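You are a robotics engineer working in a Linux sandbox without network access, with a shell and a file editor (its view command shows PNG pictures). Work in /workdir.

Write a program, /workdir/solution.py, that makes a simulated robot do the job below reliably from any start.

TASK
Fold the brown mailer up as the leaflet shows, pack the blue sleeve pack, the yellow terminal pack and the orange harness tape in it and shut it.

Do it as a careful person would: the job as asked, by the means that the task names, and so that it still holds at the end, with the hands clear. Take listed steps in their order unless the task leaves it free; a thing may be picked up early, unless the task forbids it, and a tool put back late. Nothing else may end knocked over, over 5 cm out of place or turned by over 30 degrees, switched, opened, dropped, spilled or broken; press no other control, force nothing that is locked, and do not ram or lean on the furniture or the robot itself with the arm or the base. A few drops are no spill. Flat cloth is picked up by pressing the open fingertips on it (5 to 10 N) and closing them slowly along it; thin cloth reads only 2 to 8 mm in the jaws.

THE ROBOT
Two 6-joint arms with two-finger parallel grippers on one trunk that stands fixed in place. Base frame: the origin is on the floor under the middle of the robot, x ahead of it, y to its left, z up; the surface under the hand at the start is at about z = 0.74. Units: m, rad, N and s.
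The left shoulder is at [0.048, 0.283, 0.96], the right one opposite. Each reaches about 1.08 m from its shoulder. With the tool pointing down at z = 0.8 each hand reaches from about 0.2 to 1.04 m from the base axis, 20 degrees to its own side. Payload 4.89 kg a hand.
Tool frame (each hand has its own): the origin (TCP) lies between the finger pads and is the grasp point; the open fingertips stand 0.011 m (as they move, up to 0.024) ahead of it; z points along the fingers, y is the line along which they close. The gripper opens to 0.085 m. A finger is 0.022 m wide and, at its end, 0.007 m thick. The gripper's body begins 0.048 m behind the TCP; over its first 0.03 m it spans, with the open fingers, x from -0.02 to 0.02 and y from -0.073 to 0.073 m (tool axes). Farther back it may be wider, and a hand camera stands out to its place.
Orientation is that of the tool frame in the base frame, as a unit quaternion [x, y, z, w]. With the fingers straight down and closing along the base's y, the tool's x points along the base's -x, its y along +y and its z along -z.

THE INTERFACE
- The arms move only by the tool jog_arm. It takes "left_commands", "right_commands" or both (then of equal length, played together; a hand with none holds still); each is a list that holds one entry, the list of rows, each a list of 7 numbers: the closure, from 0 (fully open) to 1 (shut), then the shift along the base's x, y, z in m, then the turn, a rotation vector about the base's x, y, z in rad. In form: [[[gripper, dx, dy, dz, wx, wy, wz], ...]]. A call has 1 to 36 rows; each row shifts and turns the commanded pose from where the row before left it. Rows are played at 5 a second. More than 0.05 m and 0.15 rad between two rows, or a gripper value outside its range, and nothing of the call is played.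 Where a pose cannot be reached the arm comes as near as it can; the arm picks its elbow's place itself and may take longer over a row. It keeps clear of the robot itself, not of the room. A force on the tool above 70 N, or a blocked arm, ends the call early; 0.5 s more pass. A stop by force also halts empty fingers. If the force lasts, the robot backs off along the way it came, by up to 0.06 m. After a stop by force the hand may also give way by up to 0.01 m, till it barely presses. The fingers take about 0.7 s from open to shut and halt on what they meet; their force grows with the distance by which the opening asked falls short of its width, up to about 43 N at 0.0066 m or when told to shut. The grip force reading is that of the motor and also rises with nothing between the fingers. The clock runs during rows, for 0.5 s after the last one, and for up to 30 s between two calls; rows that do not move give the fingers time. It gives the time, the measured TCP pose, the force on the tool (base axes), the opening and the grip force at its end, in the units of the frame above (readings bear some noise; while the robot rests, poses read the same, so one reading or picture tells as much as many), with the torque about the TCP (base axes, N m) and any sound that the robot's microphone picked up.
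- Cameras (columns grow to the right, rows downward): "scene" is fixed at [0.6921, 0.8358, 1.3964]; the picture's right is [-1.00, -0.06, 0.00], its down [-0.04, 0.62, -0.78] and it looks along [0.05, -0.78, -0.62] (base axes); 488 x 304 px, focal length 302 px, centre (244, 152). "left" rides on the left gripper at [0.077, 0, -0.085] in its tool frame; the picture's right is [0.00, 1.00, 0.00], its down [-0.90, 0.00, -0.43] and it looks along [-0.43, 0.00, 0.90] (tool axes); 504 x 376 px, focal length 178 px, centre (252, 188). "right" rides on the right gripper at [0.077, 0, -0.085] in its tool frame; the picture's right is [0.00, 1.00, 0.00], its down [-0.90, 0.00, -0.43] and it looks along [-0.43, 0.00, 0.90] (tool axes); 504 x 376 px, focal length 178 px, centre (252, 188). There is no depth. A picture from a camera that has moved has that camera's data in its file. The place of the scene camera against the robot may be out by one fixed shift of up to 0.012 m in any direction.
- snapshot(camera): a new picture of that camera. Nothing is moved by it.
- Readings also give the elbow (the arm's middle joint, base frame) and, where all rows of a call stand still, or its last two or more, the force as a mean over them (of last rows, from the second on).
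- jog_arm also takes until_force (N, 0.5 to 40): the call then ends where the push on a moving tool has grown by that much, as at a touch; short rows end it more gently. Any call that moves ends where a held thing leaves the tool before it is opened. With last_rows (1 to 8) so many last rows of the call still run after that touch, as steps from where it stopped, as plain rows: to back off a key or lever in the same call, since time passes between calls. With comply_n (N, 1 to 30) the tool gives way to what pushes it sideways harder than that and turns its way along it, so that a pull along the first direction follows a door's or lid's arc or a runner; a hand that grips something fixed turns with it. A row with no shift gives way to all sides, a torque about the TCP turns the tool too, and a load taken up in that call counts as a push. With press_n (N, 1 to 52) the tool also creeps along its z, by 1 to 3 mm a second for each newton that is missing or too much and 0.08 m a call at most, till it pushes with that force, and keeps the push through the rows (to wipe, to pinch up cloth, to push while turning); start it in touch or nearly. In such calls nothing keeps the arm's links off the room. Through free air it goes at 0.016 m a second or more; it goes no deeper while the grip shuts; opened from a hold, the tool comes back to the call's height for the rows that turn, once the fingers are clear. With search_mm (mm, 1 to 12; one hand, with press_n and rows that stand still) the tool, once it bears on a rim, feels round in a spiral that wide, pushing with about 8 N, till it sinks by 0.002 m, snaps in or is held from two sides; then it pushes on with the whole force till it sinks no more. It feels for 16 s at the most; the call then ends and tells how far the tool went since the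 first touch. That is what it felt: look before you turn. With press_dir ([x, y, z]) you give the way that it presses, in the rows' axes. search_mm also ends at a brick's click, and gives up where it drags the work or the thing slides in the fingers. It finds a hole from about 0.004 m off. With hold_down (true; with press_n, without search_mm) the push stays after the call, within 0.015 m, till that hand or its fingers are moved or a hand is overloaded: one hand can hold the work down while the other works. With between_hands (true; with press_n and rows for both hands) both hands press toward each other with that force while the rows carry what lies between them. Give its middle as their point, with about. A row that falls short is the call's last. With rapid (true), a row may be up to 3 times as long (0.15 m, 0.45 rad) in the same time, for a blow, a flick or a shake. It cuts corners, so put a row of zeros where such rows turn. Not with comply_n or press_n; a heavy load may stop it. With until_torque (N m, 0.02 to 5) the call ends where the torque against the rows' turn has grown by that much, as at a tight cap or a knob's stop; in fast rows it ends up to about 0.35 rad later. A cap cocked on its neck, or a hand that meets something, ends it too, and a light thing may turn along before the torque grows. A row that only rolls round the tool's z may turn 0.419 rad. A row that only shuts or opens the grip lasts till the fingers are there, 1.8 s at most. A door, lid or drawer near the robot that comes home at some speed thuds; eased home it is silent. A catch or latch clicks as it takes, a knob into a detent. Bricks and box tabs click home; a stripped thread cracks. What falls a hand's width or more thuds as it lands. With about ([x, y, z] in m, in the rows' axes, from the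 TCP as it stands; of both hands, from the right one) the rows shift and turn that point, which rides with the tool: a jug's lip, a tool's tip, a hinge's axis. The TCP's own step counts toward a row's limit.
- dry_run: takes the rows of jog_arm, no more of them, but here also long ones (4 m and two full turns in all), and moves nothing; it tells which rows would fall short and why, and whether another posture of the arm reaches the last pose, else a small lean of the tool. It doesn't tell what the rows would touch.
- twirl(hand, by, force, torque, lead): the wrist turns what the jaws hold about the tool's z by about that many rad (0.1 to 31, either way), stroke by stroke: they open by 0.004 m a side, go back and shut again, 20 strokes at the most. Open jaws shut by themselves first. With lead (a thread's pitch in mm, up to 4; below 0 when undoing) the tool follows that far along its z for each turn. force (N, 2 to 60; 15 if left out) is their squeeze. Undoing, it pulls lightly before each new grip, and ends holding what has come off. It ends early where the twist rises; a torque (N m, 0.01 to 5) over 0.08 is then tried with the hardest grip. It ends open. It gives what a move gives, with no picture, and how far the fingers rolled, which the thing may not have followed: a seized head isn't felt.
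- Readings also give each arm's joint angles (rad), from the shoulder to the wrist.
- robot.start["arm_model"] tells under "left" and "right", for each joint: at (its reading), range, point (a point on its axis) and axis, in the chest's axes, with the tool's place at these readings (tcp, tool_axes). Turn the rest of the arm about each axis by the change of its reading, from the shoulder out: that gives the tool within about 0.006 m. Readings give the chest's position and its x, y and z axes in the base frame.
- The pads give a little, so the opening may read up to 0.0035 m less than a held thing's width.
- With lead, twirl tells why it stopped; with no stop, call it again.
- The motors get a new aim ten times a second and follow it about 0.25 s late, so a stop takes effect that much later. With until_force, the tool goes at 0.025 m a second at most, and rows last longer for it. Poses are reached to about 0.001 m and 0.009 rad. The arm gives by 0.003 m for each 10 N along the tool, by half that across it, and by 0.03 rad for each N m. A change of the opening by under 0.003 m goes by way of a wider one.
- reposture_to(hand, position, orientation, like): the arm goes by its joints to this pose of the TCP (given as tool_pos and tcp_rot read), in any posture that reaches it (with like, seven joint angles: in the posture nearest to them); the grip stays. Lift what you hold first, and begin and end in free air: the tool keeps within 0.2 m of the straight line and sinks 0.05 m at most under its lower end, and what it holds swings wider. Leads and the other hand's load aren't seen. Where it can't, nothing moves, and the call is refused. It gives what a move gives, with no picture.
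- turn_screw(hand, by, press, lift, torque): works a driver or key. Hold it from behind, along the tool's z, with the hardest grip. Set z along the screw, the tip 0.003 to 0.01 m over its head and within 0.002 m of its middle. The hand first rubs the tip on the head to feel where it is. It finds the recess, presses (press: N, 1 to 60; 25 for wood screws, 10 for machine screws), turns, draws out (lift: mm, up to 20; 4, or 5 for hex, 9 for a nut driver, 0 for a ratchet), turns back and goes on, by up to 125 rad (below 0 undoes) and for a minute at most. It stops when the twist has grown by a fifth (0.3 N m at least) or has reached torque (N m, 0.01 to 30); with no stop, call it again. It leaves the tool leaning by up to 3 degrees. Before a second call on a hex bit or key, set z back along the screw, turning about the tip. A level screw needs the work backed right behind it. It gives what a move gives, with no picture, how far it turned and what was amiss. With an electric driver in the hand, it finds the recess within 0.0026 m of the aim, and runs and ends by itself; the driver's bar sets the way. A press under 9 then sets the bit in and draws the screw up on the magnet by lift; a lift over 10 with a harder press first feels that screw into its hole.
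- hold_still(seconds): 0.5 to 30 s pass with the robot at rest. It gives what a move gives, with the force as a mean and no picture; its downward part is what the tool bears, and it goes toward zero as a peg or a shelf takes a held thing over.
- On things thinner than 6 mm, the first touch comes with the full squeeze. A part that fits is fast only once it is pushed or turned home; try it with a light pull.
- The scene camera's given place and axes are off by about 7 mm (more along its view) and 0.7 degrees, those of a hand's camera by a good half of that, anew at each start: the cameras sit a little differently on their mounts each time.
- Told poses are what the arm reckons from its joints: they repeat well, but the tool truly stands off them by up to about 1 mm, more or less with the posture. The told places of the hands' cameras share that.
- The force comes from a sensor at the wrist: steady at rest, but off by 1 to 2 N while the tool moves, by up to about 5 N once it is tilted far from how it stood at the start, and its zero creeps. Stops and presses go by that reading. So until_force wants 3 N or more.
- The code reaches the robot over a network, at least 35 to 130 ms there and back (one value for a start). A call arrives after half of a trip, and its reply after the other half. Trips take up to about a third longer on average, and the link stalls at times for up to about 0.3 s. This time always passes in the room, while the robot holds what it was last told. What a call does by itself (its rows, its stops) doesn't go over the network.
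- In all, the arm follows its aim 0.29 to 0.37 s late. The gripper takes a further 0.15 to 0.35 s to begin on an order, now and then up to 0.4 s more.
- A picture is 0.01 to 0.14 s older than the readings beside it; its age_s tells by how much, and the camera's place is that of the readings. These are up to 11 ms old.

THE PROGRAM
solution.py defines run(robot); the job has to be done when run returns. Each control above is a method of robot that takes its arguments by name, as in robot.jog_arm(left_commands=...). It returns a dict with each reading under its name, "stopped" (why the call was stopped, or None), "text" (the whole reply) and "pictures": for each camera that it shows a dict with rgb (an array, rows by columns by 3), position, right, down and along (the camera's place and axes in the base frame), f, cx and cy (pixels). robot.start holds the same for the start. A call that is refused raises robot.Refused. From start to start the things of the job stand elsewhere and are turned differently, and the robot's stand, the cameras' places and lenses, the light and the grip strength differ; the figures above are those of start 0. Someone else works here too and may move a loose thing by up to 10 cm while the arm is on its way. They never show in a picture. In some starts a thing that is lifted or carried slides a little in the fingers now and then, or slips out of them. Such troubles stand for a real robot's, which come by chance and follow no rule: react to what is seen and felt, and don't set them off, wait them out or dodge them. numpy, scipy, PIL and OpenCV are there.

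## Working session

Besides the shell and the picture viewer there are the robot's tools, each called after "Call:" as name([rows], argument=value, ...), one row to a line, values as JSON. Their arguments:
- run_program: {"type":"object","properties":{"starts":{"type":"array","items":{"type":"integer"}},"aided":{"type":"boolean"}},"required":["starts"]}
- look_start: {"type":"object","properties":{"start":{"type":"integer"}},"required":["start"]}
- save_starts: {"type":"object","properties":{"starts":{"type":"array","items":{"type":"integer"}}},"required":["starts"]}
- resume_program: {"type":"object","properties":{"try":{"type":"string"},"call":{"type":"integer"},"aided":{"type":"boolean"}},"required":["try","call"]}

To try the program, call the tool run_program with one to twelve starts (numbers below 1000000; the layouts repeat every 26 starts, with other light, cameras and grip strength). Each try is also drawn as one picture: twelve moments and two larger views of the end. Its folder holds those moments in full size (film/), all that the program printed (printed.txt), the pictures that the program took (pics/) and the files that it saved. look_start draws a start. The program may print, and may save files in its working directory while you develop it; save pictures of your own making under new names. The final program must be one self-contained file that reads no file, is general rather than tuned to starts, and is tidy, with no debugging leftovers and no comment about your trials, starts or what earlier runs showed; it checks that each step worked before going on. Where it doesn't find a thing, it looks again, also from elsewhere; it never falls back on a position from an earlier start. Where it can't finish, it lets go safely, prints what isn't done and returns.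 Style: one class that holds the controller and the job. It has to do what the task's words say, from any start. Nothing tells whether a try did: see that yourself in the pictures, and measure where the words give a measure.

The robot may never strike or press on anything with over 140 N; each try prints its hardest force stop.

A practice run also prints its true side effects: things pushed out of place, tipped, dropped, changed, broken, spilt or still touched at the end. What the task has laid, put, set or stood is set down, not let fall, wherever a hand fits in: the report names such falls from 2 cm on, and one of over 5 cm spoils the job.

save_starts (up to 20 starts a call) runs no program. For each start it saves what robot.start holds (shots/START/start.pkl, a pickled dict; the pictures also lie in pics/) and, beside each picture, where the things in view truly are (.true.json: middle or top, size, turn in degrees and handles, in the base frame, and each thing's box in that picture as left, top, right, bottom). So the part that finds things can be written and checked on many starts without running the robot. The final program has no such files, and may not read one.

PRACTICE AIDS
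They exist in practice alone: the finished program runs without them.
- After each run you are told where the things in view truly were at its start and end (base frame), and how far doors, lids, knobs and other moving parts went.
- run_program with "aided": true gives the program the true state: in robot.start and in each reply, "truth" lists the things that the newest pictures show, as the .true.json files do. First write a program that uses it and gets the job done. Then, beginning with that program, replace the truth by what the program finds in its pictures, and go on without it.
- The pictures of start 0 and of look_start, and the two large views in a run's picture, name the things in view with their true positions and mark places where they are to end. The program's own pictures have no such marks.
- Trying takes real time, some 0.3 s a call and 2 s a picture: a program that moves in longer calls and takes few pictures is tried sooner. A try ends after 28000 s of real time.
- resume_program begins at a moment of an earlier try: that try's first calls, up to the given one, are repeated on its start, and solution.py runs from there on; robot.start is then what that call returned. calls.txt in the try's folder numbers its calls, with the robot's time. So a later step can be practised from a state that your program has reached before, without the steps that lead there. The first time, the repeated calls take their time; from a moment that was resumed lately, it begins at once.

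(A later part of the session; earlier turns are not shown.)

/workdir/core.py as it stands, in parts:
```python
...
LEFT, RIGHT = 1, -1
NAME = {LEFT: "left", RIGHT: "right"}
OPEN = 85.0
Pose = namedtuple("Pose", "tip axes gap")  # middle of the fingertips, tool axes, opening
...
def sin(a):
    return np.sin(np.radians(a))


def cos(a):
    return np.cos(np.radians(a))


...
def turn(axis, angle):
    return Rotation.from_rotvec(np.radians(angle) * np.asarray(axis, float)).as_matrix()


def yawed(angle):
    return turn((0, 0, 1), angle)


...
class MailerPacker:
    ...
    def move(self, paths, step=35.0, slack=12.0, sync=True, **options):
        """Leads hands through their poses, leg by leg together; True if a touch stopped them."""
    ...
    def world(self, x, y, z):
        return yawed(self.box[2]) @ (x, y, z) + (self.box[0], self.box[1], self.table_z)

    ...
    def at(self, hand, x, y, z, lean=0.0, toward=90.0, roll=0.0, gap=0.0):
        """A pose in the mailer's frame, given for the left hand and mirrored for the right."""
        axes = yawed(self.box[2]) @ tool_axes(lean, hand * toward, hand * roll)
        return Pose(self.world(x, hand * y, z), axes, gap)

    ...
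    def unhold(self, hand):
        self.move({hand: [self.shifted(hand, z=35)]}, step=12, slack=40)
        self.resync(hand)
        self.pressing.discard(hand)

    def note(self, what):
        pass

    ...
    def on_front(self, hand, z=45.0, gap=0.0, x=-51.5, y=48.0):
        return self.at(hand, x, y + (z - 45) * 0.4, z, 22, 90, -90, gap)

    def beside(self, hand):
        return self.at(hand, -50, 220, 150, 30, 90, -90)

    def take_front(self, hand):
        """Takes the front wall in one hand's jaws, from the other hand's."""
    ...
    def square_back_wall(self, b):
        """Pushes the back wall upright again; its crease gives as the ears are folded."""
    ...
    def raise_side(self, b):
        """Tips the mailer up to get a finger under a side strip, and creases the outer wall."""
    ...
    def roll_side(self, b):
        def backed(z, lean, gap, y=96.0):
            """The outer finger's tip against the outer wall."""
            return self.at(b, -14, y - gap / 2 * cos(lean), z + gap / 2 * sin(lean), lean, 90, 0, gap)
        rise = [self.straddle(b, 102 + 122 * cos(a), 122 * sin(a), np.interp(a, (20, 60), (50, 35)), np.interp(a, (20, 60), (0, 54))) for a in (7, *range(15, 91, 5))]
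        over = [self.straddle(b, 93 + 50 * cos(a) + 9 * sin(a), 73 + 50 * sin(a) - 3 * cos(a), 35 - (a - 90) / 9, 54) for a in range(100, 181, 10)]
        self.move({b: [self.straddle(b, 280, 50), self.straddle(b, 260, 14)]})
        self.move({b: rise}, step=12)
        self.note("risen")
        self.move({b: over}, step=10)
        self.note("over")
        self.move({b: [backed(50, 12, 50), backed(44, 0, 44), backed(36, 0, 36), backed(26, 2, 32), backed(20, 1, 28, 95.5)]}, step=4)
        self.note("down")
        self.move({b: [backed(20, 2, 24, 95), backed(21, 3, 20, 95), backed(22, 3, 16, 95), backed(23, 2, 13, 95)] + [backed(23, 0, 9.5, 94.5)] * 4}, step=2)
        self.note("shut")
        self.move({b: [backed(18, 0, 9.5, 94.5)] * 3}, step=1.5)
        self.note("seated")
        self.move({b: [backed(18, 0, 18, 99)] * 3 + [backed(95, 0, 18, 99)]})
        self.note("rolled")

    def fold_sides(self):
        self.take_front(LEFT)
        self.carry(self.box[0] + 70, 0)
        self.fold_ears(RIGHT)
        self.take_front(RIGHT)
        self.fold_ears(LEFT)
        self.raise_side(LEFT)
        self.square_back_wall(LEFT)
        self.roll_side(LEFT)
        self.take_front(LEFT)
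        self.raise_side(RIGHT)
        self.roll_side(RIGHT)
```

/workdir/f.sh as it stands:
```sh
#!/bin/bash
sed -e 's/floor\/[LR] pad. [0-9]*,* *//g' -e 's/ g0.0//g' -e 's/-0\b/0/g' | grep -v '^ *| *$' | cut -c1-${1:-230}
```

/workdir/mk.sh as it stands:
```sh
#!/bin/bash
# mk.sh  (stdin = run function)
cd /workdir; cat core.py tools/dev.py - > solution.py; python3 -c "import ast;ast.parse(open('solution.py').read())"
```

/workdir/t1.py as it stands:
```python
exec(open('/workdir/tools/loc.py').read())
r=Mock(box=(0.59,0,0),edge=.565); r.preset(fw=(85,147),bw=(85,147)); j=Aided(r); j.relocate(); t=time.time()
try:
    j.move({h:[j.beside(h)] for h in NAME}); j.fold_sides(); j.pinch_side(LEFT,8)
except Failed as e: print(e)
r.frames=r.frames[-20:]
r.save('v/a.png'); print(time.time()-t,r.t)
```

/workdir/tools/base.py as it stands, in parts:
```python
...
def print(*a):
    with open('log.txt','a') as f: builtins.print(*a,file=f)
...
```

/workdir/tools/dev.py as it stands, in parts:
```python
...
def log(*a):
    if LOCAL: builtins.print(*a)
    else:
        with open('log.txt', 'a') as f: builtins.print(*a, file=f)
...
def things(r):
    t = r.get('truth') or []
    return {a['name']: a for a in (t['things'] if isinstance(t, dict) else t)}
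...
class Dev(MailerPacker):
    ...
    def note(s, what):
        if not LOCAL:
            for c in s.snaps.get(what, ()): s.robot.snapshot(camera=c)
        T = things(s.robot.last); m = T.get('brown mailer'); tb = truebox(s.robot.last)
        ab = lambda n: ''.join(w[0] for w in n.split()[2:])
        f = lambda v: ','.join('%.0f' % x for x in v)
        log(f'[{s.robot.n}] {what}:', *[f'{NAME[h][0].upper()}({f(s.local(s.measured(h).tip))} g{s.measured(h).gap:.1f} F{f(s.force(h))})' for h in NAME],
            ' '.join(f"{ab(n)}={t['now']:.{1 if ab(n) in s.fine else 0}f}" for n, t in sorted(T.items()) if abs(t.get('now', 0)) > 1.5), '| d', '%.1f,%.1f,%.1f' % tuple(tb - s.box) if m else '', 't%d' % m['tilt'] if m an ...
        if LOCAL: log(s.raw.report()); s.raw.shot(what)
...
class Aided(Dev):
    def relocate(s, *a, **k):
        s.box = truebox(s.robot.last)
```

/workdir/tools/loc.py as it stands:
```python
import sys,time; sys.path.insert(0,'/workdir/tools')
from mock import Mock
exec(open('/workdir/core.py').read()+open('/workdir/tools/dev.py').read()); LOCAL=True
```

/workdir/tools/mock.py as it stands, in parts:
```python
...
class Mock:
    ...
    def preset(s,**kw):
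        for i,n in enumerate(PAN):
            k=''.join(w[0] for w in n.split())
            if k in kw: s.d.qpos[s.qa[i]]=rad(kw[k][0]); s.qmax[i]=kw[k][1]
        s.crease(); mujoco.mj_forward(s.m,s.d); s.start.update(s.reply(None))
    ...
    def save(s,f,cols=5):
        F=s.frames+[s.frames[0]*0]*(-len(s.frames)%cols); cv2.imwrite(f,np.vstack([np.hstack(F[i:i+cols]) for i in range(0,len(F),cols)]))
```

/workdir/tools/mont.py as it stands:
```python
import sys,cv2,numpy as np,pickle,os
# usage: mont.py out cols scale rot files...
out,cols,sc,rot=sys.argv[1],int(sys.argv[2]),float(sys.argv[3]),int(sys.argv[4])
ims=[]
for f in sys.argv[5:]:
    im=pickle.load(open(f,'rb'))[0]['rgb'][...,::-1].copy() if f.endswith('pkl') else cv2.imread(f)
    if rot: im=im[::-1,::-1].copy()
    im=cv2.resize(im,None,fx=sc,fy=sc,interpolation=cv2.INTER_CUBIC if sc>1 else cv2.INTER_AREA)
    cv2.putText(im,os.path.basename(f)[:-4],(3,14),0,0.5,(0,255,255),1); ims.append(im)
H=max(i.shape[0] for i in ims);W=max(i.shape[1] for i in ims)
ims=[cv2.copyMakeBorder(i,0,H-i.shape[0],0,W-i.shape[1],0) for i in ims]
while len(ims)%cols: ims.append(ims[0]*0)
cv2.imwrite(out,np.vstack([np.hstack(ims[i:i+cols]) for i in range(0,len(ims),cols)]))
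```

```bash
cd /workdir && cat $(ls -d runs/* | tail -1)/log.txt | ./f.sh
```

```text
[2] risen: L(-14,124,107 g53.9 F0,-1,-1) R(-52,-48,45 g2.9 F0,-1,0) bw=84 fw=90 lbe=89 lfe=92 liw=3.2 low=86.6 lwt=3.7 rbe=86 rfe=92 | d 0.1,0.2,0.1 
[3] over: L(-13,69,66 g54.8 F0,2,2) R(-52,-49,45 g2.9 F0,-2,0) bw=84 fw=90 lbe=91 lfe=92 liw=12.6 low=90.4 lwt=73.6 rbe=86 rfe=92 | d 0.1,0.0,0.1 
[4] down: L(-14,81,21 g28.4 F0,1,0) R(-52,-49,45 g2.9 F0,-1,0) bw=85 fw=90 lbe=89 lfe=89 liw=64.2 low=89.1 lwt=95.0 rbe=86 rfe=92 | d 0.1,0.2,0.1 
[5] shut: L(-14,90,23 g11.3 F0,0,0) R(-52,-48,44 g2.9 F0,0,0) bw=85 fw=90 lbe=90 lfe=90 liw=108.2 low=89.8 lwt=69.6 rbe=86 rfe=92 | d 0.1,0.4,0.2 
[6] seated: L(-13,90,21 g11.3 F-1,1,7) R(-52,-49,44 g2.9 F0,-1,0) bw=85 fw=90 lbe=90 lfe=90 liw=108.3 low=89.9 lwt=69.6 rbe=86 rfe=92 | d 0.1,0.2,0.1 
[7] rolled: L(-14,90,95 g17.7 F0,1,0) R(-52,-49,44 g2.9 F1,-1,0) fw=90 lbe=90 lfe=90 liw=108.2 low=89.8 lwt=69.6 rbe=86 rfe=92 | d 0.2,0.2,0.1 
[10] front taken: L(-51,48,45 g2.9 F0,-1,0) R(-50,-220,150 F0,-1,0) bw=85 fw=90 lbe=90 lfe=90 liw=107.6 low=89.8 lwt=69.6 rbe=86 rfe=92 | d 1.4,0.1,0.0 
[11] tipped: L(-33,48,73 g2.9 F1,-1,1) R(-30,-262,12 F1,-2,0) bw=81 fw=90 lbe=89 lfe=90 liw=107.4 low=89.8 lwt=69.6 | d 3.6,0.4,0.1 t17
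[12] under: L(-50,47,47 g3.2 F1,-1,1) R(-31,-218,30 F0,-2,-2) bw=80 fw=90 lbe=90 lfe=90 liw=107.3 low=89.8 lwt=69.6 riw=7.7 row=14.6 rwt=8.4 | d 2.3,2.4,0.4 t1
[13] side up: L(-50,48,45 g2.9 F0,1,0) R(-31,-81,118 F1,-3,-1) fw=90 lbe=90 lfe=90 liw=107.0 low=89.7 lwt=69.6 rfe=92 riw=7.2 row=90.4 rwt=8.5 | d 1.6,2.2,0.1 
[14] side released: L(-50,48,46 g2.9 F0,0,0) R(-14,-269,40 F1,-1,-1) bw=80 fw=90 lbe=90 lfe=90 liw=106.7 low=89.7 lwt=69.7 | d 1.4,1.9,0.0 
[16] back squared: L(-51,48,46 g2.9 F-1,0,-1) R(59,-30,50 F4,-2,1) bw=91 fw=90 lbe=89 lfe=90 liw=81.0 low=86.5 lwt=58.6 l=3 rbe=86 row=42.2 | d 0.3,1.6,0.2 
[17] squared: L(-51,48,46 g2.9 F0,0,0) R(100,-280,80 F1,-1,-1) bw=91 fw=90 lbe=89 lfe=90 liw=81.1 low=86.5 lwt=58.7 rfe=92 | d 1.1,1.9,0.1 
[19] risen: L(-51,48,46 g2.9 F0,0,-1) R(-14,-125,107 g53.6 F0,-2,-1) fw=90 lbe=89 lfe=90 liw=81.0 low=86.5 lwt=58.7 rfe=92 riw=3.2 row=85.3 rwt=3.7 | d 1.3,1.9,0.1 
[20] over: L(-51,48,46 g2.9 F0,0,0) R(-14,-68,65 g53.9 F0,-2,2) fw=90 lfe=90 liw=81.0 low=86.5 lwt=58.8 rbe=90 rfe=92 riw=12.0 row=90.3 rwt=73.9 | d 1.3,1.9,0.1 
[21] down: L(-51,47,46 g2.9 F0,-2,-1) R(-15,-81,20 g28.4 F0,2,1) fw=90 lbe=89 lfe=90 liw=81.0 low=86.5 lwt=58.8 rbe=89 rfe=89 riw=62.2 row=89.2 rwt=97.7 | d 1.1,1.4,0.2 
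[22] shut: L(-51,47,45 g3.2 F0,-4,-1) R(-15,-89,24 g10.7 F0,3,0) fw=90 lbe=89 lfe=90 liw=80.9 low=86.5 lwt=58.9 rbe=90 rfe=90 riw=108.9 row=89.9 rwt=69.4 | d 1.1,0.6,0.2 
[23] seated: L(-51,47,45 g3.2 F1,-4,-2) R(-14,-89,21 g10.4 F0,3,5) fw=90 lbe=89 lfe=90 liw=80.9 low=86.5 lwt=58.9 rbe=90 rfe=90 riw=109.3 row=89.9 rwt=69.4 | d 1.3,0.9,0.1 
[24] rolled: L(-51,48,45 g2.9 F0,-1,-1) R(-15,-90,96 g18.3 F0,0,0) fw=90 lbe=89 lfe=90 liw=80.8 low=86.5 lwt=59.0 rfe=90 riw=109.2 row=89.9 rwt=69.4 | d 1.1,1.2,0.1 
```

```bash
cd /workdir && ./mk.sh <<'E'
def run(robot):
    j=Aided(robot); j.relocate(); j.fine=('row','rwt','riw'); j.holder=LEFT
    j.aim[LEFT]=j.aim[LEFT]._replace(gap=0)
    def go(z,gap,lean=0,y=90):
        j.move({RIGHT:[j.at(RIGHT,-14,y,z,lean,90,0,gap)]*4},step=2); j.note('z%s g%s f%.0f'%(z,gap,j.reading['right_grip_force']))
    try:
        for z,g in ((21,14),(21,9.5),(21,8),(19,8),(21,14),(21,6),(19,6),(21,14),(21,0),(19,0),(17,0),(19,14)): go(z,g)
        j.robot.snapshot(camera='left'); j.robot.snapshot(camera='right')
    except Failed as e: log('FAILED',e)
E
```

```text
(no output)
```

Call:
resume_program(try="022_start17", call=82, aided=true)

```text
start 17: the program ran to its end; ended at 311 s after 14 calls; force stops 0; side effects: kit box front is still touched; kit box left inner is still touched; picture: runs/023_start17/film.png
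truly, at the start (base frame, m): brown mailer middle [0.696, -0.021, 0.741], turned -89.0 degrees; blue sleeve pack middle [0.676, 0.415, 0.748], turned 129.0 degrees; brown mailer inside top [0.7, -0.02, 0.743], turned -89.0 degrees; yellow terminal pack middle [0.832, -0.243, 0.748], turned 36.0 degrees; orange harness tape middle [0.677, -0.351, 0.748], turned 63.0 degrees; brown mailer left inner wall middle [0.692, 0.185, 0.741], turned to -0.0 degrees (shut 90.0, open 0.0); brown mailer right inner wall middle [0.7, -0.226, 0.741], turned to -0.0 degrees (shut 90.0, open 0.0); brown mailer left wall top middle [0.693, 0.147, 0.741], turned to -0.0 degrees (shut 90.0, open 0.0); brown mailer left outer wall middle [0.693, 0.108, 0.741], turned to -0.0 degrees (shut 90.0, open 0.0); brown mailer right wall top middle [0.699, -0.188, 0.741], turned to -0.0 degrees (shut 90.0, open 0.0); brown mailer left front ear middle [0.608, 0.09, 0.741], turned to -0.0 degrees (shut 90.0, open 0.0); brown mailer left back ear middle [0.779, 0.094, 0.741], turned to 0.0 degrees (shut 90.0, open 0.0); brown mailer right outer wall middle [0.698, -0.149, 0.741], turned to -0.0 degrees (shut 90.0, open 0.0); brown mailer right front ear middle [0.613, -0.135, 0.741], turned to -0.0 degrees (shut 90.0, open 0.0); brown mailer left lid wing middle [0.865, 0.091, 0.741], turned to 0.0 degrees (shut 90.0, open 0.0); brown mailer right back ear middle [0.784, -0.132, 0.741], turned to 0.0 degrees (shut 90.0, open 0.0)
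truly, at the end (base frame, m): brown mailer middle [0.66, 0.002, 0.742], turned -90.0 degrees; brown mailer inside top [0.664, 0.002, 0.743], turned -90.0 degrees; yellow terminal pack middle [0.832, -0.243, 0.748], turned 36.0 degrees; orange harness tape middle [0.677, -0.351, 0.748], turned 63.0 degrees; brown mailer right outer wall middle [0.659, -0.092, 0.777], turned to 89.7 degrees (shut 90.0, open 0.0); brown mailer right inner wall middle [0.659, -0.085, 0.779], turned to 101.7 degrees (shut 90.0, open 0.0); brown mailer right front ear middle [0.63, -0.089, 0.776], turned to 89.5 degrees (shut 90.0, open 0.0); brown mailer right wall top middle [0.659, -0.089, 0.813], turned to 77.6 degrees (shut 90.0, open 0.0); brown mailer left inner wall middle [0.66, 0.07, 0.791], turned to 80.7 degrees (shut 90.0, open 0.0); brown mailer front wall middle [0.608, 0.002, 0.777], turned to 89.7 degrees (shut 90.0, open 0.0); brown mailer left wall top middle [0.66, 0.096, 0.814], turned to 59.1 degrees (shut 90.0, open 0.0); brown mailer left outer wall middle [0.66, 0.097, 0.777], turned to 86.5 degrees (shut 90.0, open 0.0); brown mailer right lid wing middle [0.708, -0.107, 0.862], turned to 0.0 degrees (shut 90.0, open 0.0); brown mailer back wall middle [0.711, 0.001, 0.777], turned to 90.8 degrees (shut 90.0, open 0.0); brown mailer left lid wing middle [0.709, 0.11, 0.862], turned to 0.0 degrees (shut 90.0, open 0.0); brown mailer lid middle [0.709, 0.001, 0.862], turned to 1.2 degrees (shut 90.0, open 0.0)
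truly, parts that move: brown mailer left inner wall turns from 90 (shut) to 0 (open) degrees: -0 at the start, -0 to 108.3 on the way, 80.7 at the end; brown mailer right inner wall turns from 90 (shut) to 0 (open) degrees: -0 at the start, -0 to 109.6 on the way, 101.7 at the end; brown mailer left wall top turns from 90 (shut) to 0 (open) degrees: -0 at the start, -0 to 95 on the way, 59.1 at the end; brown mailer left outer wall turns from 90 (shut) to 0 (open) degrees: -0 at the start, -0 to 90.4 on the way, 86.5 at the end; brown mailer right wall top turns from 90 (shut) to 0 (open) degrees: -0 at the start, -0 to 77.6 on the way, 77.6 at the end; brown mailer left front ear turns from 90 (shut) to 0 (open) degrees: -0 at the start, -0 to 92.1 on the way, 89.4 at the end; brown mailer left back ear turns from 90 (shut) to 0 (open) degrees: 0 at the start, 0 to 90.7 on the way, 89.2 at the end; brown mailer right outer wall turns from 90 (shut) to 0 (open) degrees: -0 at the start, -0 to 90.4 on the way, 89.7 at the end
```

```bash
cd /workdir && cat $(ls -d runs/* | tail -1)/log.txt | ./f.sh
```

```text
[1] z21 g14 f0: L(-52,47,45 g2.9 F0,-1,0) R(-15,-91,19 g14.5 F0,0,1) fw=90 lbe=89 lfe=90 liw=81 low=86 lwt=59 rbe=90 rfe=90 riw=109.2 row=89.9 | d 0.0,0.7,0.0 
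[2] z21 g9.5 f3: L(-52,46,45 g2.9 F1,-4,-1) R(-15,-90,19 g10.4 F-1,3,1) fw=90 lbe=89 lfe=90 liw=81 low=86 lwt=59 rbe=90 rfe=90 riw=109.4 row=89.9 | d 0.3,0.3,0.0 
[3] z21 g8 f4: L(-52,46,45 g2.9 F1,-3,-1) R(-14,-90,19 g9.3 F-1,2,1) fw=90 lbe=89 lfe=90 liw=81 low=86 lwt=59 rbe=90 rfe=90 riw=109.6 row=90.0 | d 0.3,0.1,0.2 
[4] z19 g8 f4: L(-52,46,45 g2.9 F2,-3,-1) R(-14,-90,18 g9.6 F-1,1,4) fw=90 lbe=89 lfe=90 liw=81 low=86 lwt=59 rbe=90 rfe=90 riw=106.6 row=89.9 | d 0.3,0.1,0.2 
[5] z21 g14 f0: L(-52,47,45 g2.9 F0,0,0) R(-15,-91,19 g13.9 F0,0,0) fw=90 lbe=89 lfe=89 liw=81 low=86 lwt=59 rbe=90 rfe=90 riw=104.0 row=89.8 | d 0.3,0.5,0.1 
[6] z21 g6 f17: L(-52,46,45 g2.9 F1,-2,-1) R(-14,-90,19 g9.3 F-1,2,0) fw=90 lbe=89 lfe=89 liw=81 low=86 lwt=59 rbe=90 rfe=90 riw=104.1 row=89.8 | d 0.3,0.1,0.2 
[7] z19 g6 f18: L(-52,46,45 g2.9 F1,-3,-2) R(-15,-90,19 g9.3 F-1,3,4) fw=90 lbe=89 lfe=89 liw=81 low=86 lwt=59 rbe=90 rfe=90 riw=104.1 row=89.8 | d 0.0,0.0,0.0 
[8] z21 g14 f0: L(-52,47,45 g2.9 F0,-1,-1) R(-14,-91,18 g14.5 F0,0,0) fw=90 lbe=89 lfe=89 liw=81 low=86 lwt=59 rbe=90 rfe=90 riw=103.0 row=89.8 | d 0.0,0.7,0.0 
[9] z21 g0 f27: L(-52,46,45 g2.9 F0,-2,-1) R(-15,-90,18 g9.3 F-1,2,0) fw=90 lbe=89 lfe=89 liw=81 low=86 lwt=59 rbe=90 rfe=90 riw=103.2 row=89.8 | d 0.0,0.0,0.0 
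[10] z19 g0 f27: L(-52,46,45 g2.9 F1,-2,-1) R(-14,-90,18 g9.3 F0,2,3) fw=90 lbe=89 lfe=89 liw=81 low=86 lwt=59 rbe=90 rfe=90 riw=103.2 row=89.8 | d 0.3,0.1,0.2 
[11] z17 g0 f27: L(-52,46,45 g2.9 F1,-3,-2) R(-14,-90,18 g9.3 F-1,2,9) fw=90 lbe=89 lfe=89 liw=81 low=86 lwt=59 rbe=90 rfe=90 riw=103.2 row=89.8 | d 0.3,0.1,0.2 
[12] z19 g14 f0: L(-52,47,45 g2.9 F0,0,-1) R(-15,-91,16 g14.5 F0,0,0) fw=90 lbe=89 lfe=89 liw=81 low=86 lwt=59 rbe=90 rfe=90 riw=101.7 row=89.7 | d 0.0,0.7,0.0 
```

```bash
cd /workdir && python3 - <<'E'
s=open('core.py').read()
a=s.index("        self.move({b: [backed(20, 2, 24, 95)"); b=s.index("    def fold_sides")
s=s[:a]+'''        self.move({b: [backed(20, 2, 24, 95), backed(21, 3, 20, 95), backed(22, 3, 16, 95), backed(23, 2, 13, 95)]}, step=2)
        self.seat_tab(b)

    def seat_tab(self, b):
        wall = lambda z, gap, y=89.8: self.at(b, -14, y, z, gap=gap)
        self.move({b: [wall(23, 4)] * 5}, step=2)
        self.note("shut")
        self.move({b: [wall(23, 8)] * 4 + [wall(18, 8)] * 3}, step=1.5)
        self.note("seated")
        self.move({b: [wall(20, 18)] * 3 + [wall(88, 18), wall(88, 0, 88), wall(88, 0, 88), wall(80, 0, 88)]})
        self.note("above")
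        for n in (5, 10, 18):
            self.move({b: [self.aim[b]] * 10}, press_n=n)
            self.note("pressed")
        self.move({b: [wall(95, 0)]})
        self.note("rolled")

'''+s[b:]
open('core.py','w').write(s)
s=open('tools/dev.py').read()
s=s.replace("        T = things(s.robot.last); m =","        T = things(s.robot.last); m =")
open('tools/dev.py','w').write(s)
E
./mk.sh <<'E'
def run(robot):
    j=Aided(robot); j.relocate(); j.fine=('low','lwt','liw','row','rwt','riw'); j.holder=RIGHT
    j.aim[RIGHT]=j.aim[RIGHT]._replace(gap=0)
    try:
        j.roll_side(LEFT); j.take_front(LEFT); j.raise_side(RIGHT); j.square_back_wall(RIGHT); j.roll_side(RIGHT)
        j.move({RIGHT:[j.beside(RIGHT)]})
        for c in ('scene','left','right'): j.robot.snapshot(camera=c)
    except Failed as e: log('FAILED',e)
E
```

```text
(no output)
```

Call:
resume_program(try="020_start17", call=59, aided=true)

```text
start 17: the program ran to its end; ended at 319 s after 38 calls; force stops 0; side effects: kit box front is still touched; picture: runs/024_start17/film.png
truly, at the start (base frame, m): brown mailer middle [0.696, -0.021, 0.741], turned -89.0 degrees; blue sleeve pack middle [0.676, 0.415, 0.748], turned 129.0 degrees; brown mailer inside top [0.7, -0.02, 0.743], turned -89.0 degrees; yellow terminal pack middle [0.832, -0.243, 0.748], turned 36.0 degrees; orange harness tape middle [0.677, -0.351, 0.748], turned 63.0 degrees; brown mailer left inner wall middle [0.692, 0.185, 0.741], turned to -0.0 degrees (shut 90.0, open 0.0); brown mailer right inner wall middle [0.7, -0.226, 0.741], turned to -0.0 degrees (shut 90.0, open 0.0); brown mailer left wall top middle [0.693, 0.147, 0.741], turned to -0.0 degrees (shut 90.0, open 0.0); brown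 mailer left outer wall middle [0.693, 0.108, 0.741], turned to -0.0 degrees (shut 90.0, open 0.0); brown mailer right wall top middle [0.699, -0.188, 0.741], turned to -0.0 degrees (shut 90.0, open 0.0); brown mailer left front ear middle [0.608, 0.09, 0.741], turned to -0.0 degrees (shut 90.0, open 0.0); brown mailer left back ear middle [0.779, 0.094, 0.741], turned to 0.0 degrees (shut 90.0, open 0.0); brown mailer right outer wall middle [0.698, -0.149, 0.741], turned to -0.0 degrees (shut 90.0, open 0.0); brown mailer right front ear middle [0.613, -0.135, 0.741], turned to -0.0 degrees (shut 90.0, open 0.0); brown mailer left lid wing middle [0.865, 0.091, 0.741], turned to 0.0 degrees (shut 90.0, open 0.0); brown mailer right back ear middle [0.784, -0.132, 0.741], turned to 0.0 degrees (shut 90.0, open 0.0)
truly, at the end (base frame, m): brown mailer middle [0.659, 0.001, 0.742], turned -90.0 degrees; brown mailer inside top [0.663, 0.001, 0.743], turned -90.0 degrees; yellow terminal pack middle [0.832, -0.243, 0.748], turned 36.0 degrees; brown mailer left wall top middle [0.66, 0.091, 0.812], turned to 93.1 degrees (shut 90.0, open 0.0); brown mailer front wall middle [0.608, 0.001, 0.777], turned to 89.6 degrees (shut 90.0, open 0.0); brown mailer left inner wall middle [0.66, 0.088, 0.778], turned to 86.3 degrees (shut 90.0, open 0.0); brown mailer left outer wall middle [0.66, 0.095, 0.777], turned to 89.6 degrees (shut 90.0, open 0.0); brown mailer back wall middle [0.71, 0.001, 0.777], turned to 90.9 degrees (shut 90.0, open 0.0); brown mailer left lid wing middle [0.708, 0.109, 0.862], turned to 1.3 degrees (shut 90.0, open 0.0); brown mailer lid middle [0.708, 0.001, 0.862], turned to 1.2 degrees (shut 90.0, open 0.0); brown mailer right front ear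 middle [0.63, -0.089, 0.776], turned to 89.6 degrees (shut 90.0, open 0.0); brown mailer right inner wall middle [0.659, -0.085, 0.777], turned to 85.2 degrees (shut 90.0, open 0.0); brown mailer right wall top middle [0.659, -0.089, 0.812], turned to 94.2 degrees (shut 90.0, open 0.0); brown mailer right outer wall middle [0.659, -0.092, 0.777], turned to 89.6 degrees (shut 90.0, open 0.0); brown mailer right lid wing middle [0.708, -0.107, 0.862], turned to -0.7 degrees (shut 90.0, open 0.0); brown mailer tuck flap middle [0.704, 0.001, 0.944], turned to 0.8 degrees (shut 90.0, open 0.0)
truly, parts that move: brown mailer left inner wall turns from 90 (shut) to 0 (open) degrees: -0 at the start, -0 to 109.5 on the way, 86.3 at the end; brown mailer right inner wall turns from 90 (shut) to 0 (open) degrees: -0 at the start, -0 to 109.4 on the way, 85.2 at the end; brown mailer left wall top turns from 90 (shut) to 0 (open) degrees: -0 at the start, -0 to 95.6 on the way, 93.1 at the end; brown mailer left outer wall turns from 90 (shut) to 0 (open) degrees: -0 at the start, -0 to 90.4 on the way, 89.6 at the end; brown mailer right wall top turns from 90 (shut) to 0 (open) degrees: -0 at the start, -0 to 94.2 on the way, 94.2 at the end; brown mailer left front ear turns from 90 (shut) to 0 (open) degrees: -0 at the start, -0 to 92.2 on the way, 89.5 at the end; brown mailer left back ear turns from 90 (shut) to 0 (open) degrees: 0 at the start, 0 to 90.7 on the way, 89.5 at the end; brown mailer right outer wall turns from 90 (shut) to 0 (open) degrees: -0 at the start, -0 to 90.4 on the way, 89.6 at the end
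```

```bash
cd /workdir && cat $(ls -d runs/* | tail -1)/log.txt | ./f.sh
```

```text
[2] risen: L(-13,124,107 g53.9 F0,0,-1) R(-52,-48,45 g2.9 F0,-1,0) bw=85 fw=90 lbe=89 lfe=92 liw=3.2 low=86.5 lwt=3.7 rbe=86 rfe=92 | d 0.1,0.2,0.1 
[3] over: L(-13,69,66 g54.8 F-1,2,2) R(-52,-49,45 g2.9 F0,-2,0) bw=84 fw=90 lbe=91 lfe=92 liw=12.5 low=90.4 lwt=73.9 rbe=86 rfe=92 | d 0.1,0.0,0.1 
[4] down: L(-14,81,20 g28.4 F0,0,1) R(-52,-48,45 g2.9 F0,0,0) bw=85 fw=90 lbe=90 lfe=92 liw=63.7 low=89.9 lwt=95.6 rbe=86 rfe=92 | d 0.1,0.8,0.1 
[6] shut: L(-14,90,23 g9.3 F1,3,0) R(-52,-49,45 g2.9 F0,-3,0) bw=85 fw=89 lbe=90 lfe=90 liw=109.5 low=90.0 lwt=70.6 rbe=86 rfe=92 | d 0.1,0.0,0.1 
   >> 7 heard: click
[7] seated: L(-13,90,21 g9.6 F1,3,5) R(-52,-49,44 g2.9 F1,-3,0) bw=85 fw=90 lbe=90 lfe=90 liw=100.4 low=90.0 lwt=79.9 rbe=86 rfe=92 | d 0.1,0.0,0.1 
[8] above: L(-14,88,80 F0,0,1) R(-52,-49,44 g2.9 F0,-1,0) fw=90 lbe=89 lfe=90 liw=99.4 low=89.7 lwt=79.9 rbe=86 rfe=92 | d 0.2,0.5,0.1 
[9] pressed: L(-14,88,74 F-1,2,5) R(-52,-49,44 g2.9 F1,-1,-1) fw=90 lbe=90 lfe=90 liw=99.4 low=89.8 lwt=79.9 rbe=86 rfe=92 | d 0.2,0.5,0.1 
[10] pressed: L(-14,87,73 F-2,1,10) R(-52,-49,44 g2.9 F1,-1,-1) fw=90 lbe=90 lfe=90 liw=92.6 low=90.3 lwt=86.8 rbe=86 rfe=92 | d 0.2,0.5,0.1 
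[11] pressed: L(-13,87,73 F-1,0,17) R(-52,-48,44 g2.9 F1,0,-1) fw=90 lbe=90 lfe=90 liw=85.6 low=90.2 lwt=93.8 rbe=86 rfe=92 | d 0.2,0.2,0.1 
   !! 12 left off [0.1  0.9 -8.6] 0.3 deg [0.2  0.5  0.4] [ 18.  33.   0.  91. 124.  90.  18.]
[12] rolled: L(-14,91,86 F0,0,0) R(-52,-49,44 g2.9 F0,-1,0) fw=90 lbe=89 lfe=90 liw=85.6 low=89.6 lwt=93.8 rbe=86 rfe=92 | d 0.2,0.5,0.1 
[15] front taken: L(-51,48,46 g2.9 F0,0,-1) R(-50,-220,150 F0,-1,0) bw=85 fw=90 lbe=89 lfe=90 liw=85.7 low=89.6 lwt=93.7 rbe=86 rfe=92 | d 1.0,0.1,0.2 
[16] tipped: L(-33,48,73 g2.9 F1,0,0) R(-31,-262,11 F0,-2,-1) bw=85 fw=91 lbe=89 lfe=90 liw=85.7 low=89.6 lwt=93.7 rfe=92 | d 3.4,0.1,0.0 t16
[17] under: L(-50,48,46 g3.2 F1,0,1) R(-31,-218,31 F0,-2,-2) bw=85 fw=91 lbe=89 lfe=90 liw=85.8 low=89.6 lwt=93.6 riw=7.7 row=14.5 | d 1.9,2.2,0.6 t1
[18] side up: L(-51,48,45 g2.9 F0,0,0) R(-31,-81,118 F1,-3,-1) fw=90 lbe=89 lfe=90 liw=85.8 low=89.6 lwt=93.6 rbe=90 rfe=92 riw=7.4 row=90.4 | d 1.6,1.2,0.1 
[19] side released: L(-51,48,45 g2.9 F1,0,1) R(-15,-270,40 F1,-2,-1) bw=85 fw=90 lbe=89 lfe=90 liw=85.8 low=89.6 lwt=93.6 rfe=92 | d 1.4,1.2,0.0 
[21] back squared: L(-51,48,45 g2.9 F-2,0,0) R(58,-30,50 F4,-2,0) bw=91 fw=90 lbe=90 lfe=90 liw=86.3 low=89.6 lwt=93.1 l=2 rbe=86 row=41.6 | d 0.5,1.0,0.3 
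[22] squared: L(-51,48,45 g2.9 F0,-1,0) R(99,-280,80 F1,-2,-1) bw=91 fw=90 lbe=90 lfe=90 liw=86.3 low=89.6 lwt=93.1 rfe=92 | d 1.1,0.9,0.1 
[24] risen: L(-51,48,45 g2.9 F0,0,0) R(-14,-124,107 g53.6 F1,-2,-1) fw=90 lbe=90 lfe=90 liw=86.3 low=89.6 lwt=93.1 rbe=89 rfe=92 riw=4.0 row=85.2 | d 1.1,0.9,0.1 
[25] over: L(-51,48,45 g2.9 F1,0,0) R(-15,-68,65 g53.9 F0,-2,2) fw=90 lbe=90 lfe=90 liw=86.3 low=89.6 lwt=93.1 rbe=90 rfe=92 riw=12.3 row=90.3 | d 1.1,1.2,0.1 
[26] down: L(-51,48,45 g2.9 F0,-3,0) R(-15,-81,21 g28.1 F0,2,0) fw=90 lbe=90 lfe=90 liw=86.3 low=89.6 lwt=93.1 rbe=89 rfe=90 riw=61.8 row=89.2 | d 1.1,0.6,0.2 
[28] shut: L(-51,48,45 g2.9 F0,-2,0) R(-15,-89,23 g9.3 F0,1,0) fw=90 lbe=90 lfe=90 liw=86.3 low=89.6 lwt=93.1 rbe=90 rfe=90 riw=109.4 row=90.0 | d 1.1,0.9,0.1 
[29] seated: L(-51,48,45 g2.9 F0,-1,1) R(-15,-89,20 g9.6 F0,1,2) fw=90 lbe=90 lfe=90 liw=86.3 low=89.6 lwt=93.1 rbe=90 rfe=90 riw=101.5 row=89.8 | d 1.1,0.9,0.1 
[30] above: L(-51,48,45 g2.9 F0,-2,1) R(-15,-88,80 F0,0,1) fw=90 lbe=90 lfe=90 liw=86.3 low=89.6 lwt=93.1 rbe=90 rfe=90 riw=100.4 row=89.7 | d 1.1,0.9,0.1 
   >> 31 heard: click
[31] pressed: L(-51,48,45 g2.9 F0,-1,-1) R(-14,-88,74 F-1,0,5) fw=90 lbe=90 lfe=90 liw=86.3 low=89.6 lwt=93.1 rbe=90 rfe=90 riw=99.1 row=89.7 | d 1.1,0.9,0.1 
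[32] pressed: L(-51,48,45 g2.9 F1,-1,-1) R(-15,-87,73 F-2,0,11) fw=90 lbe=90 lfe=90 liw=86.3 low=89.6 lwt=93.1 rbe=90 rfe=90 riw=92.2 row=90.0 | d 1.1,0.9,0.1 
[33] pressed: L(-51,48,45 g2.9 F1,-1,0) R(-14,-87,72 F-2,0,18) fw=90 lbe=90 lfe=90 liw=86.3 low=89.6 lwt=93.1 rbe=90 rfe=90 riw=85.2 row=90.2 | d 1.1,0.9,0.1 
   !! 34 right off [0.4 0.7 -7.9] 0.4 deg [0.4  0.1  0.2] [ 18.  33.   0.  91. 124.  90.  18.]
[34] rolled: L(-51,48,45 g2.9 F0,-1,-1) R(-14,-91,87 F0,0,0) fw=90 lbe=90 lfe=90 liw=86.3 low=89.6 lwt=93.1 rbe=90 rfe=90 riw=85.2 row=89.6 | d 1.1,0.9,0.1 
```

```bash
cd /workdir && python3 tools/mont.py v/a.png 3 1 0 runs/024_start17/p0*.pkl
```

```text
(no output)
```

View /workdir/v/a.png

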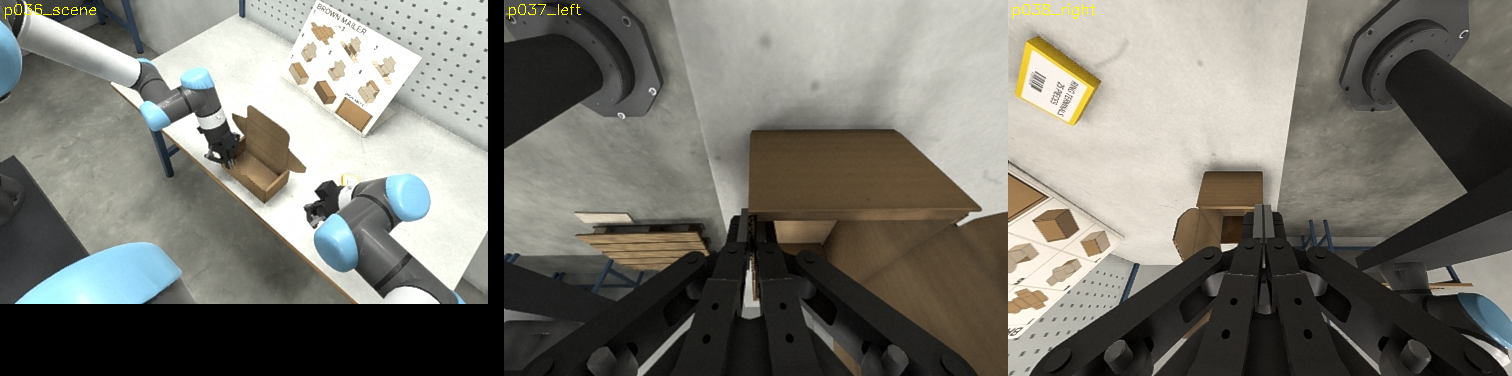

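```bash
cd /workdir && cat >> core.py <<'E'
    # ---------------------------------------------------------------- shutting

    def fold_flap(self, b):
        """Starts the flap's crease in the jaws, since the lid's would give first, then presses it over."""
        hinge = self.world(50, 0, 172)
        def pinch(angle, reach, gap):
            pose, turning = self.at(b, 50, 25 + (reach - 33) * 0.45, 172 + reach, 25, 90, -90, gap), turn(yawed(self.box[2])[:, 1], -angle)
            return Pose(hinge + turning @ (pose.tip - hinge), turning @ pose.axes, gap)
        def on_flap(angle, reach):
            off = np.interp(angle, (60, 120, 165), (12, 3, 9))
            return self.at(b, 50 - reach * sin(angle) + off * cos(angle), 25, 172 + reach * cos(angle) + off * sin(angle),
                           np.interp(angle, (60, 140), (15, 42)), 160, -20)
        self.move({b: [self.at(b, 0, 200, 260, 25, 90, -90, 40), pinch(0, 85, 40), pinch(0, 33, 40)] + [pinch(0, 33, 0)] * 4})
        self.note("flap pinched")
        self.move({b: [pinch(angle, 33, 0) for angle in range(5, 66, 5)]})
        self.note("flap bent")
        self.move({b: [pinch(45, 33, 0), pinch(30, 33, 0), pinch(25, 33, 30), pinch(25, 33, 30), pinch(25, 90, 30), on_flap(10, 85), on_flap(10, 56)]})
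        self.note("flap free")
        self.move({b: [on_flap(angle, np.interp(angle, (40, 90), (56, 46))) for angle in range(20, 161, 10)] + [on_flap(160, 46)] * 4}, step=8)
        self.note("flap pressed")
        self.move({b: [on_flap(angle, 46) for angle in range(140, 59, -20)] + [self.at(b, 20, 200, 220, 25, 90, -60)]}, step=20)
        self.note("flap done")

    def fold_wing(self, b):
        def sweep(angle, radius=42.0):
            off = np.interp(angle, (90, 170), (13, 7))
            toward = np.interp(angle, (0, 90, 150), (70, 120, 160))
            return self.at(b, 51.5 - radius * sin(angle) + off * cos(angle), 82 + radius * cos(angle) + off * sin(angle), 115,
                           np.interp(angle, (0, 120), (45, 60)), toward, toward - 180)
        self.move({b: [self.at(b, 40, 230, 150, 40, 80, -100), sweep(-25, 100), sweep(-25)]})
        self.move({b: [sweep(angle) for angle in range(-15, 181, 10)] + [sweep(180)] * 4}, step=8)
        self.note("wing pressed")
        self.move({b: [sweep(angle) for angle in range(160, 59, -20)] + [sweep(30, 130)]}, step=15)
        self.note("wing done")

    def hold_side(self, hand, x=10.0):
        """Presses on a side wall's top, clear of the lid."""
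        on_top = lambda z: self.at(hand, x, 91, z, 45, 90, 0)
        self.move({hand: [self.at(hand, x, 170, 110, 45, 90, 0), on_top(95), on_top(84)]})
        self.move({hand: [on_top(81)] * 8}, press_n=20, press_dir=[0, 0, -1], hold_down=True)
        self.pressing.add(hand)
        self.note("side held")

    def shut_lid(self, b):
        def cage(lid, flap=116.0):
            """Fingertips astride the flap's crease, one on the lid and one on the flap."""
            ridge = np.array([51.5 - 99.6 * sin(lid), 72.3 + 99.6 * cos(lid)])
            slope = 180 - lid - flap
            depth = 42 / (sin(lid) / cos(lid) + sin(slope) / cos(slope))
            rear = ridge[0] + (depth * sin(lid) + 1.5) / cos(lid)
            front = ridge[0] - (depth * sin(slope) + 1.5) / cos(slope)
            return self.at(b, (rear + front) / 2, 0, ridge[1] - depth, 10, 90, -90, rear - front)
        def push(x, z):
            return self.at(b, x - 42.5, 0, z, 10, 90, -90, OPEN)
        self.move({b: [self.at(b, 30, 220, 220, 30, 90, -90), self.at(b, 40, 0, 220, 10, 90, -90, 60), self.at(b, 40, 0, 180, 10, 90, -90, 60)]})
        self.move({b: [self.at(b, 40, 0, 156, 10, 90, -90, 60), cage(0)]}, step=6)
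        self.note("caged")
        for last in (20, 40, 50, 60):
            self.move({b: [cage(angle) for angle in range(last - (15 if last < 50 else 5), last + 1, 5)]}, step=5)
            self.note("lid %d" % last)
        self.move({b: [push(8, 95), push(5, 90), push(-5, 80), push(-15, 77)]}, step=3)
        self.note("lid down")
        self.move({b: [push(-15, 77)] * 8}, press_n=12, press_dir=[0, 0, -1])
        self.note("lid pressed")
        self.unhold(b)
        self.note("lid free")

E
cat > t3.py <<'E'
exec(open('/workdir/tools/loc.py').read())
r=Mock(box=(0.66,0,0),edge=.565,items=[((0,0,11),(40,25,8)),((0,0,27),(20,20,8)),((-5,0,43),(26,50,8))]); r.lock.add('walls')
r.preset(fw=(90,147),bw=(90,147),**{s+k:(90,100) for s in 'lr' for k in ('ow','wt','iw')},**{s+k:(90,170) for s in 'lr' for k in ('fe','be')}); j=Aided(r); j.relocate(); t=time.time()
r.views=[(250,20)]
try:
    j.move({h:[j.beside(h)._replace(tip=j.beside(h).tip+(0,0,130)),j.beside(h)] for h in NAME}); j.take_front(LEFT); j.fold_flap(RIGHT); j.fold_wing(RIGHT); j.hold_side(RIGHT)
    j.move({LEFT:[j.on_front(LEFT,gap=30)]*3+[j.on_front(LEFT,85,30),j.on_front(LEFT,100,30,-80),j.beside(LEFT)]}); j.note('let go')
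    j.fold_wing(LEFT); j.shut_lid(LEFT)
except Failed as e: print(e)
r.frames=r.frames[-20:]
r.save('v/a.png'); print(time.time()-t,r.t)
E
cat > g.sh <<'E'
#!/bin/bash
./f.sh 600 | sed -E -e 's/ [lr](be|fe|iw|ow|wt)=[0-9.]+//g' -e 's/[LR] [a-z]+ (ear|wall|top)\/[LR] [a-z]+ (ear|wall|top) [0-9]+,? ?//g' -e 's/item.\/item. [0-9]+,? ?//g' -e 's/front wall\/[LR] pad. [0-9]+,? ?//g' | grep -v '^ *| *$' | cut -c1-250
E
chmod +x g.sh; python3 t3.py | ./g.sh
```

```text
[3] front taken: L(-51,48,45 g2.6 F0,0,0) R(-50,-220,150 F0,0,0) bw=90 fw=90 | d 0.0,0.0,0.0 
       | item2/L pada 0, 
[4] flap pinched: L(-52,48,45 g2.6 F0,0,0) R(50,-25,205 g2.4 F0,0,0) bw=90 fw=90 | d 0.2,0.0,0.0 
       | R pada/tuck flap 16, R padb/tuck flap 16, 
[5] flap bent: L(-51,48,45 g2.6 F1,-1,0) R(20,-25,186 g2.4 F-1,1,0) bw=90 fw=90 l=2 tf=63 | d 0.7,0.0,0.2 
       | R pada/tuck flap 18, R padb/tuck flap 18, 
[6] flap free: L(-51,48,45 g2.6 F0,0,0) R(52,-25,229 F0,0,0) bw=90 fw=90 tf=27 | d 0.0,0.1,0.0 
       | R pada/tuck flap 16, R padb/tuck flap 18, 
   !! 7 right off [-9.2 -1.3 12.7] 0.9 deg [-26.1   1.   41.1] [ 22.  34.   0. 108. 184.  92.   2.]
an arm was stopped on its way (out of reach)
6.00421404838562 24.999999999999556
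```

```bash
cd /workdir && sed -i "s/^except Failed as e: print(e)/except Failed as e: print(e); j.note('failed')/" t3.py t1.py && python3 t3.py | ./g.sh | tail -3
```

```text
[7] failed: L(-49,47,44 g2.2 F18,-4,-2) R(17,-26,145 F-26,1,41) bw=89 fw=91 l=8 tf=129 | d 1.5,-1.0,1.0 t1
       | R padb/tuck flap 11, back wall/L wall top 0, back wall/R wall top 0, L body/tuck flap 10, R pada/tuck flap 41, L palm/tuck flap 16, L knucklea/tuck flap 36, front wall/L wall top 4, front wall/L inner wall 3, front wall/R wall top 4, front w
8.86023473739624 24.999999999999556
```

View /workdir/v/a.png

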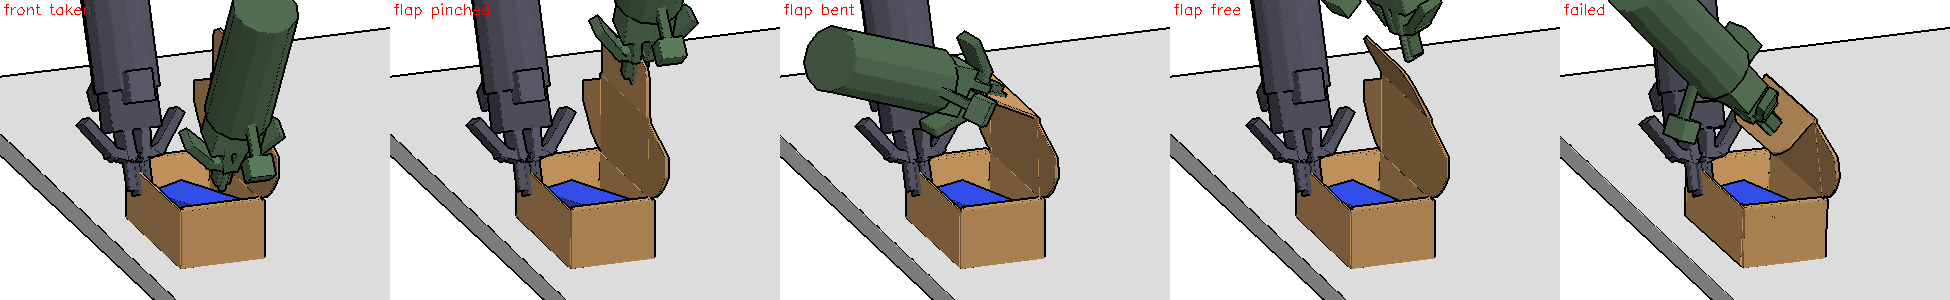

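```bash
cd /workdir && python3 - <<'E'
s=open('core.py').read()
s=s.replace('''    def hold_side(self, hand, x=10.0):''','''    def on_side(self, hand, back=0.0, gap=0.0):
        return self.at(hand, -8 - back * sin(45), 89.8, 58 + back * cos(45), 45, 180, 0, gap)

    def take_side(self, hand):
        """Takes a side wall in the jaws, with the hand leant clear of the flap and the wings."""
        self.move({hand: [self.at(hand, -70, 150, 110, 45, 170, -10, 30), self.on_side(hand, 50, 30), self.on_side(hand, 0, 30)] + [self.on_side(hand)] * 4})
        self.note("side taken")

    def leave_side(self, hand):
        self.move({hand: [self.on_side(hand, 0, 22)] * 3 + [self.on_side(hand, 60, 22), self.at(hand, -70, 190, 120, 45, 150, -30)]})

    def hold_side(self, hand, x=0.0):''')
s=s.replace("press_n=20, press_dir=[0, 0, -1], hold_down=True)\n        self.pressing.add(hand)\n        self.note(\"side held\")","press_n=25, press_dir=[0, 0, -1], hold_down=True)\n        self.pressing.add(hand)\n        self.note(\"side held\")")
open('core.py','w').write(s)
s=open('t3.py').read()
a=s.index("j.take_front(LEFT)"); b=s.index("except")
s=s[:a]+"j.take_side(LEFT); j.fold_flap(RIGHT); j.fold_wing(RIGHT); j.take_side(RIGHT); j.leave_side(LEFT); j.fold_wing(LEFT); j.leave_side(RIGHT); j.hold_side(RIGHT); j.shut_lid(LEFT)\n"+s[b:]
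open('t3.py','w').write(s)
E
sed -i "s/ -e 's\/item/ -e 's\/(back|front) wall\\\\\/[LR] [a-z]+ (ear|wall|top) [0-9]+,? ?\/\/g' -e 's\/item/" g.sh; python3 t3.py | ./g.sh
```

```text
[2] side taken: L(-8,90,58 g8.7 F0,0,-1) R(-50,-220,150 F0,0,0) bw=90 fw=90 | d 0.3,0.4,0.0 
       | L outer wall/L pada 40, L inner wall/L padb 40, 
[3] flap pinched: L(-8,90,58 g8.6 F0,0,0) R(50,-25,205 g2.3 F0,0,-1) bw=90 fw=90 | d -2.3,0.4,0.0 t1
       | L outer wall/L pada 58, L inner wall/L padb 47, R pada/tuck flap 22, R padb/tuck flap 22, front wall/L linkb 5
[4] flap bent: L(-7,90,58 g8.7 F1,0,-1) R(20,-25,186 g2.4 F-1,1,1) bw=90 fw=90 l=2 tf=63 | d -1.4,0.4,0.2 t1
       | R pada/tuck flap 16, R padb/tuck flap 21, L outer wall/L pada 57, L inner wall/L padb 52, front wall/L linkb 2
[5] flap free: L(-8,90,58 g8.6 F0,0,-1) R(52,-25,229 F0,0,0) bw=90 fw=90 tf=27 | d -3.8,0.1,0.1 t1
       | R pada/tuck flap 14, R padb/tuck flap 17, L outer wall/L pada 55, L inner wall/L padb 66, front wall/L linkb 5, back wall/item0 1, 
[6] flap pressed: L(-8,90,57 g8.8 F-3,0,-3) R(27,-25,132 F3,0,3) bw=91 fw=90 l=37 tf=15 | d -5.0,0.0,0.7 t1
       | L outer wall/L pada 48, L inner wall/L padb 49, front wall/L linkb 2, R padb/tuck flap 5, item2/R inner wall 1, back wall/item0 0, lid/R padb 9, R linka/tuck flap 11, L plug/tuck flap 5, lid/R linka 4, 
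[7] flap done: L(-8,90,58 g8.7 F0,0,-1) R(20,-200,220 F0,0,0) bw=90 fw=90 l=15 tf=27 | d -7.1,0.2,0.0 t2
       | L plug/tuck flap 3, R linka/tuck flap 5, L outer wall/L pada 49, L inner wall/L padb 41, lid/R padb 2, item1/R inner wall 0, front wall/L linkb 2
   !! 9 right off [ -7.4 -18.2  13.5] 8.7 deg [ -6.7 -73.4  47.8] [ 20.  45.   0. 112. 217.  90.   0.]
an arm was stopped on its way (out of reach)
[9] failed: L(-6,105,56 g12.7 F3,73,-7) R(36,-55,129 F-7,-73,48) bw=90 fw=90 llw=-8 l=63 tf=-84 | d -3.0,7.0,0.4 t10
       | front wall/L linkb 3, back wall/item0 0, L outer wall/L pada 78, L inner wall/L padb 51, item1/R inner wall 1, R folla/R lid wing 11, L plug/tuck flap 7, R lid wing/R wall top 124, R lid wing/R linka 49, R heela/R lid wing 14, R back ear/R o
14.483980178833008 38.20000000000037
```

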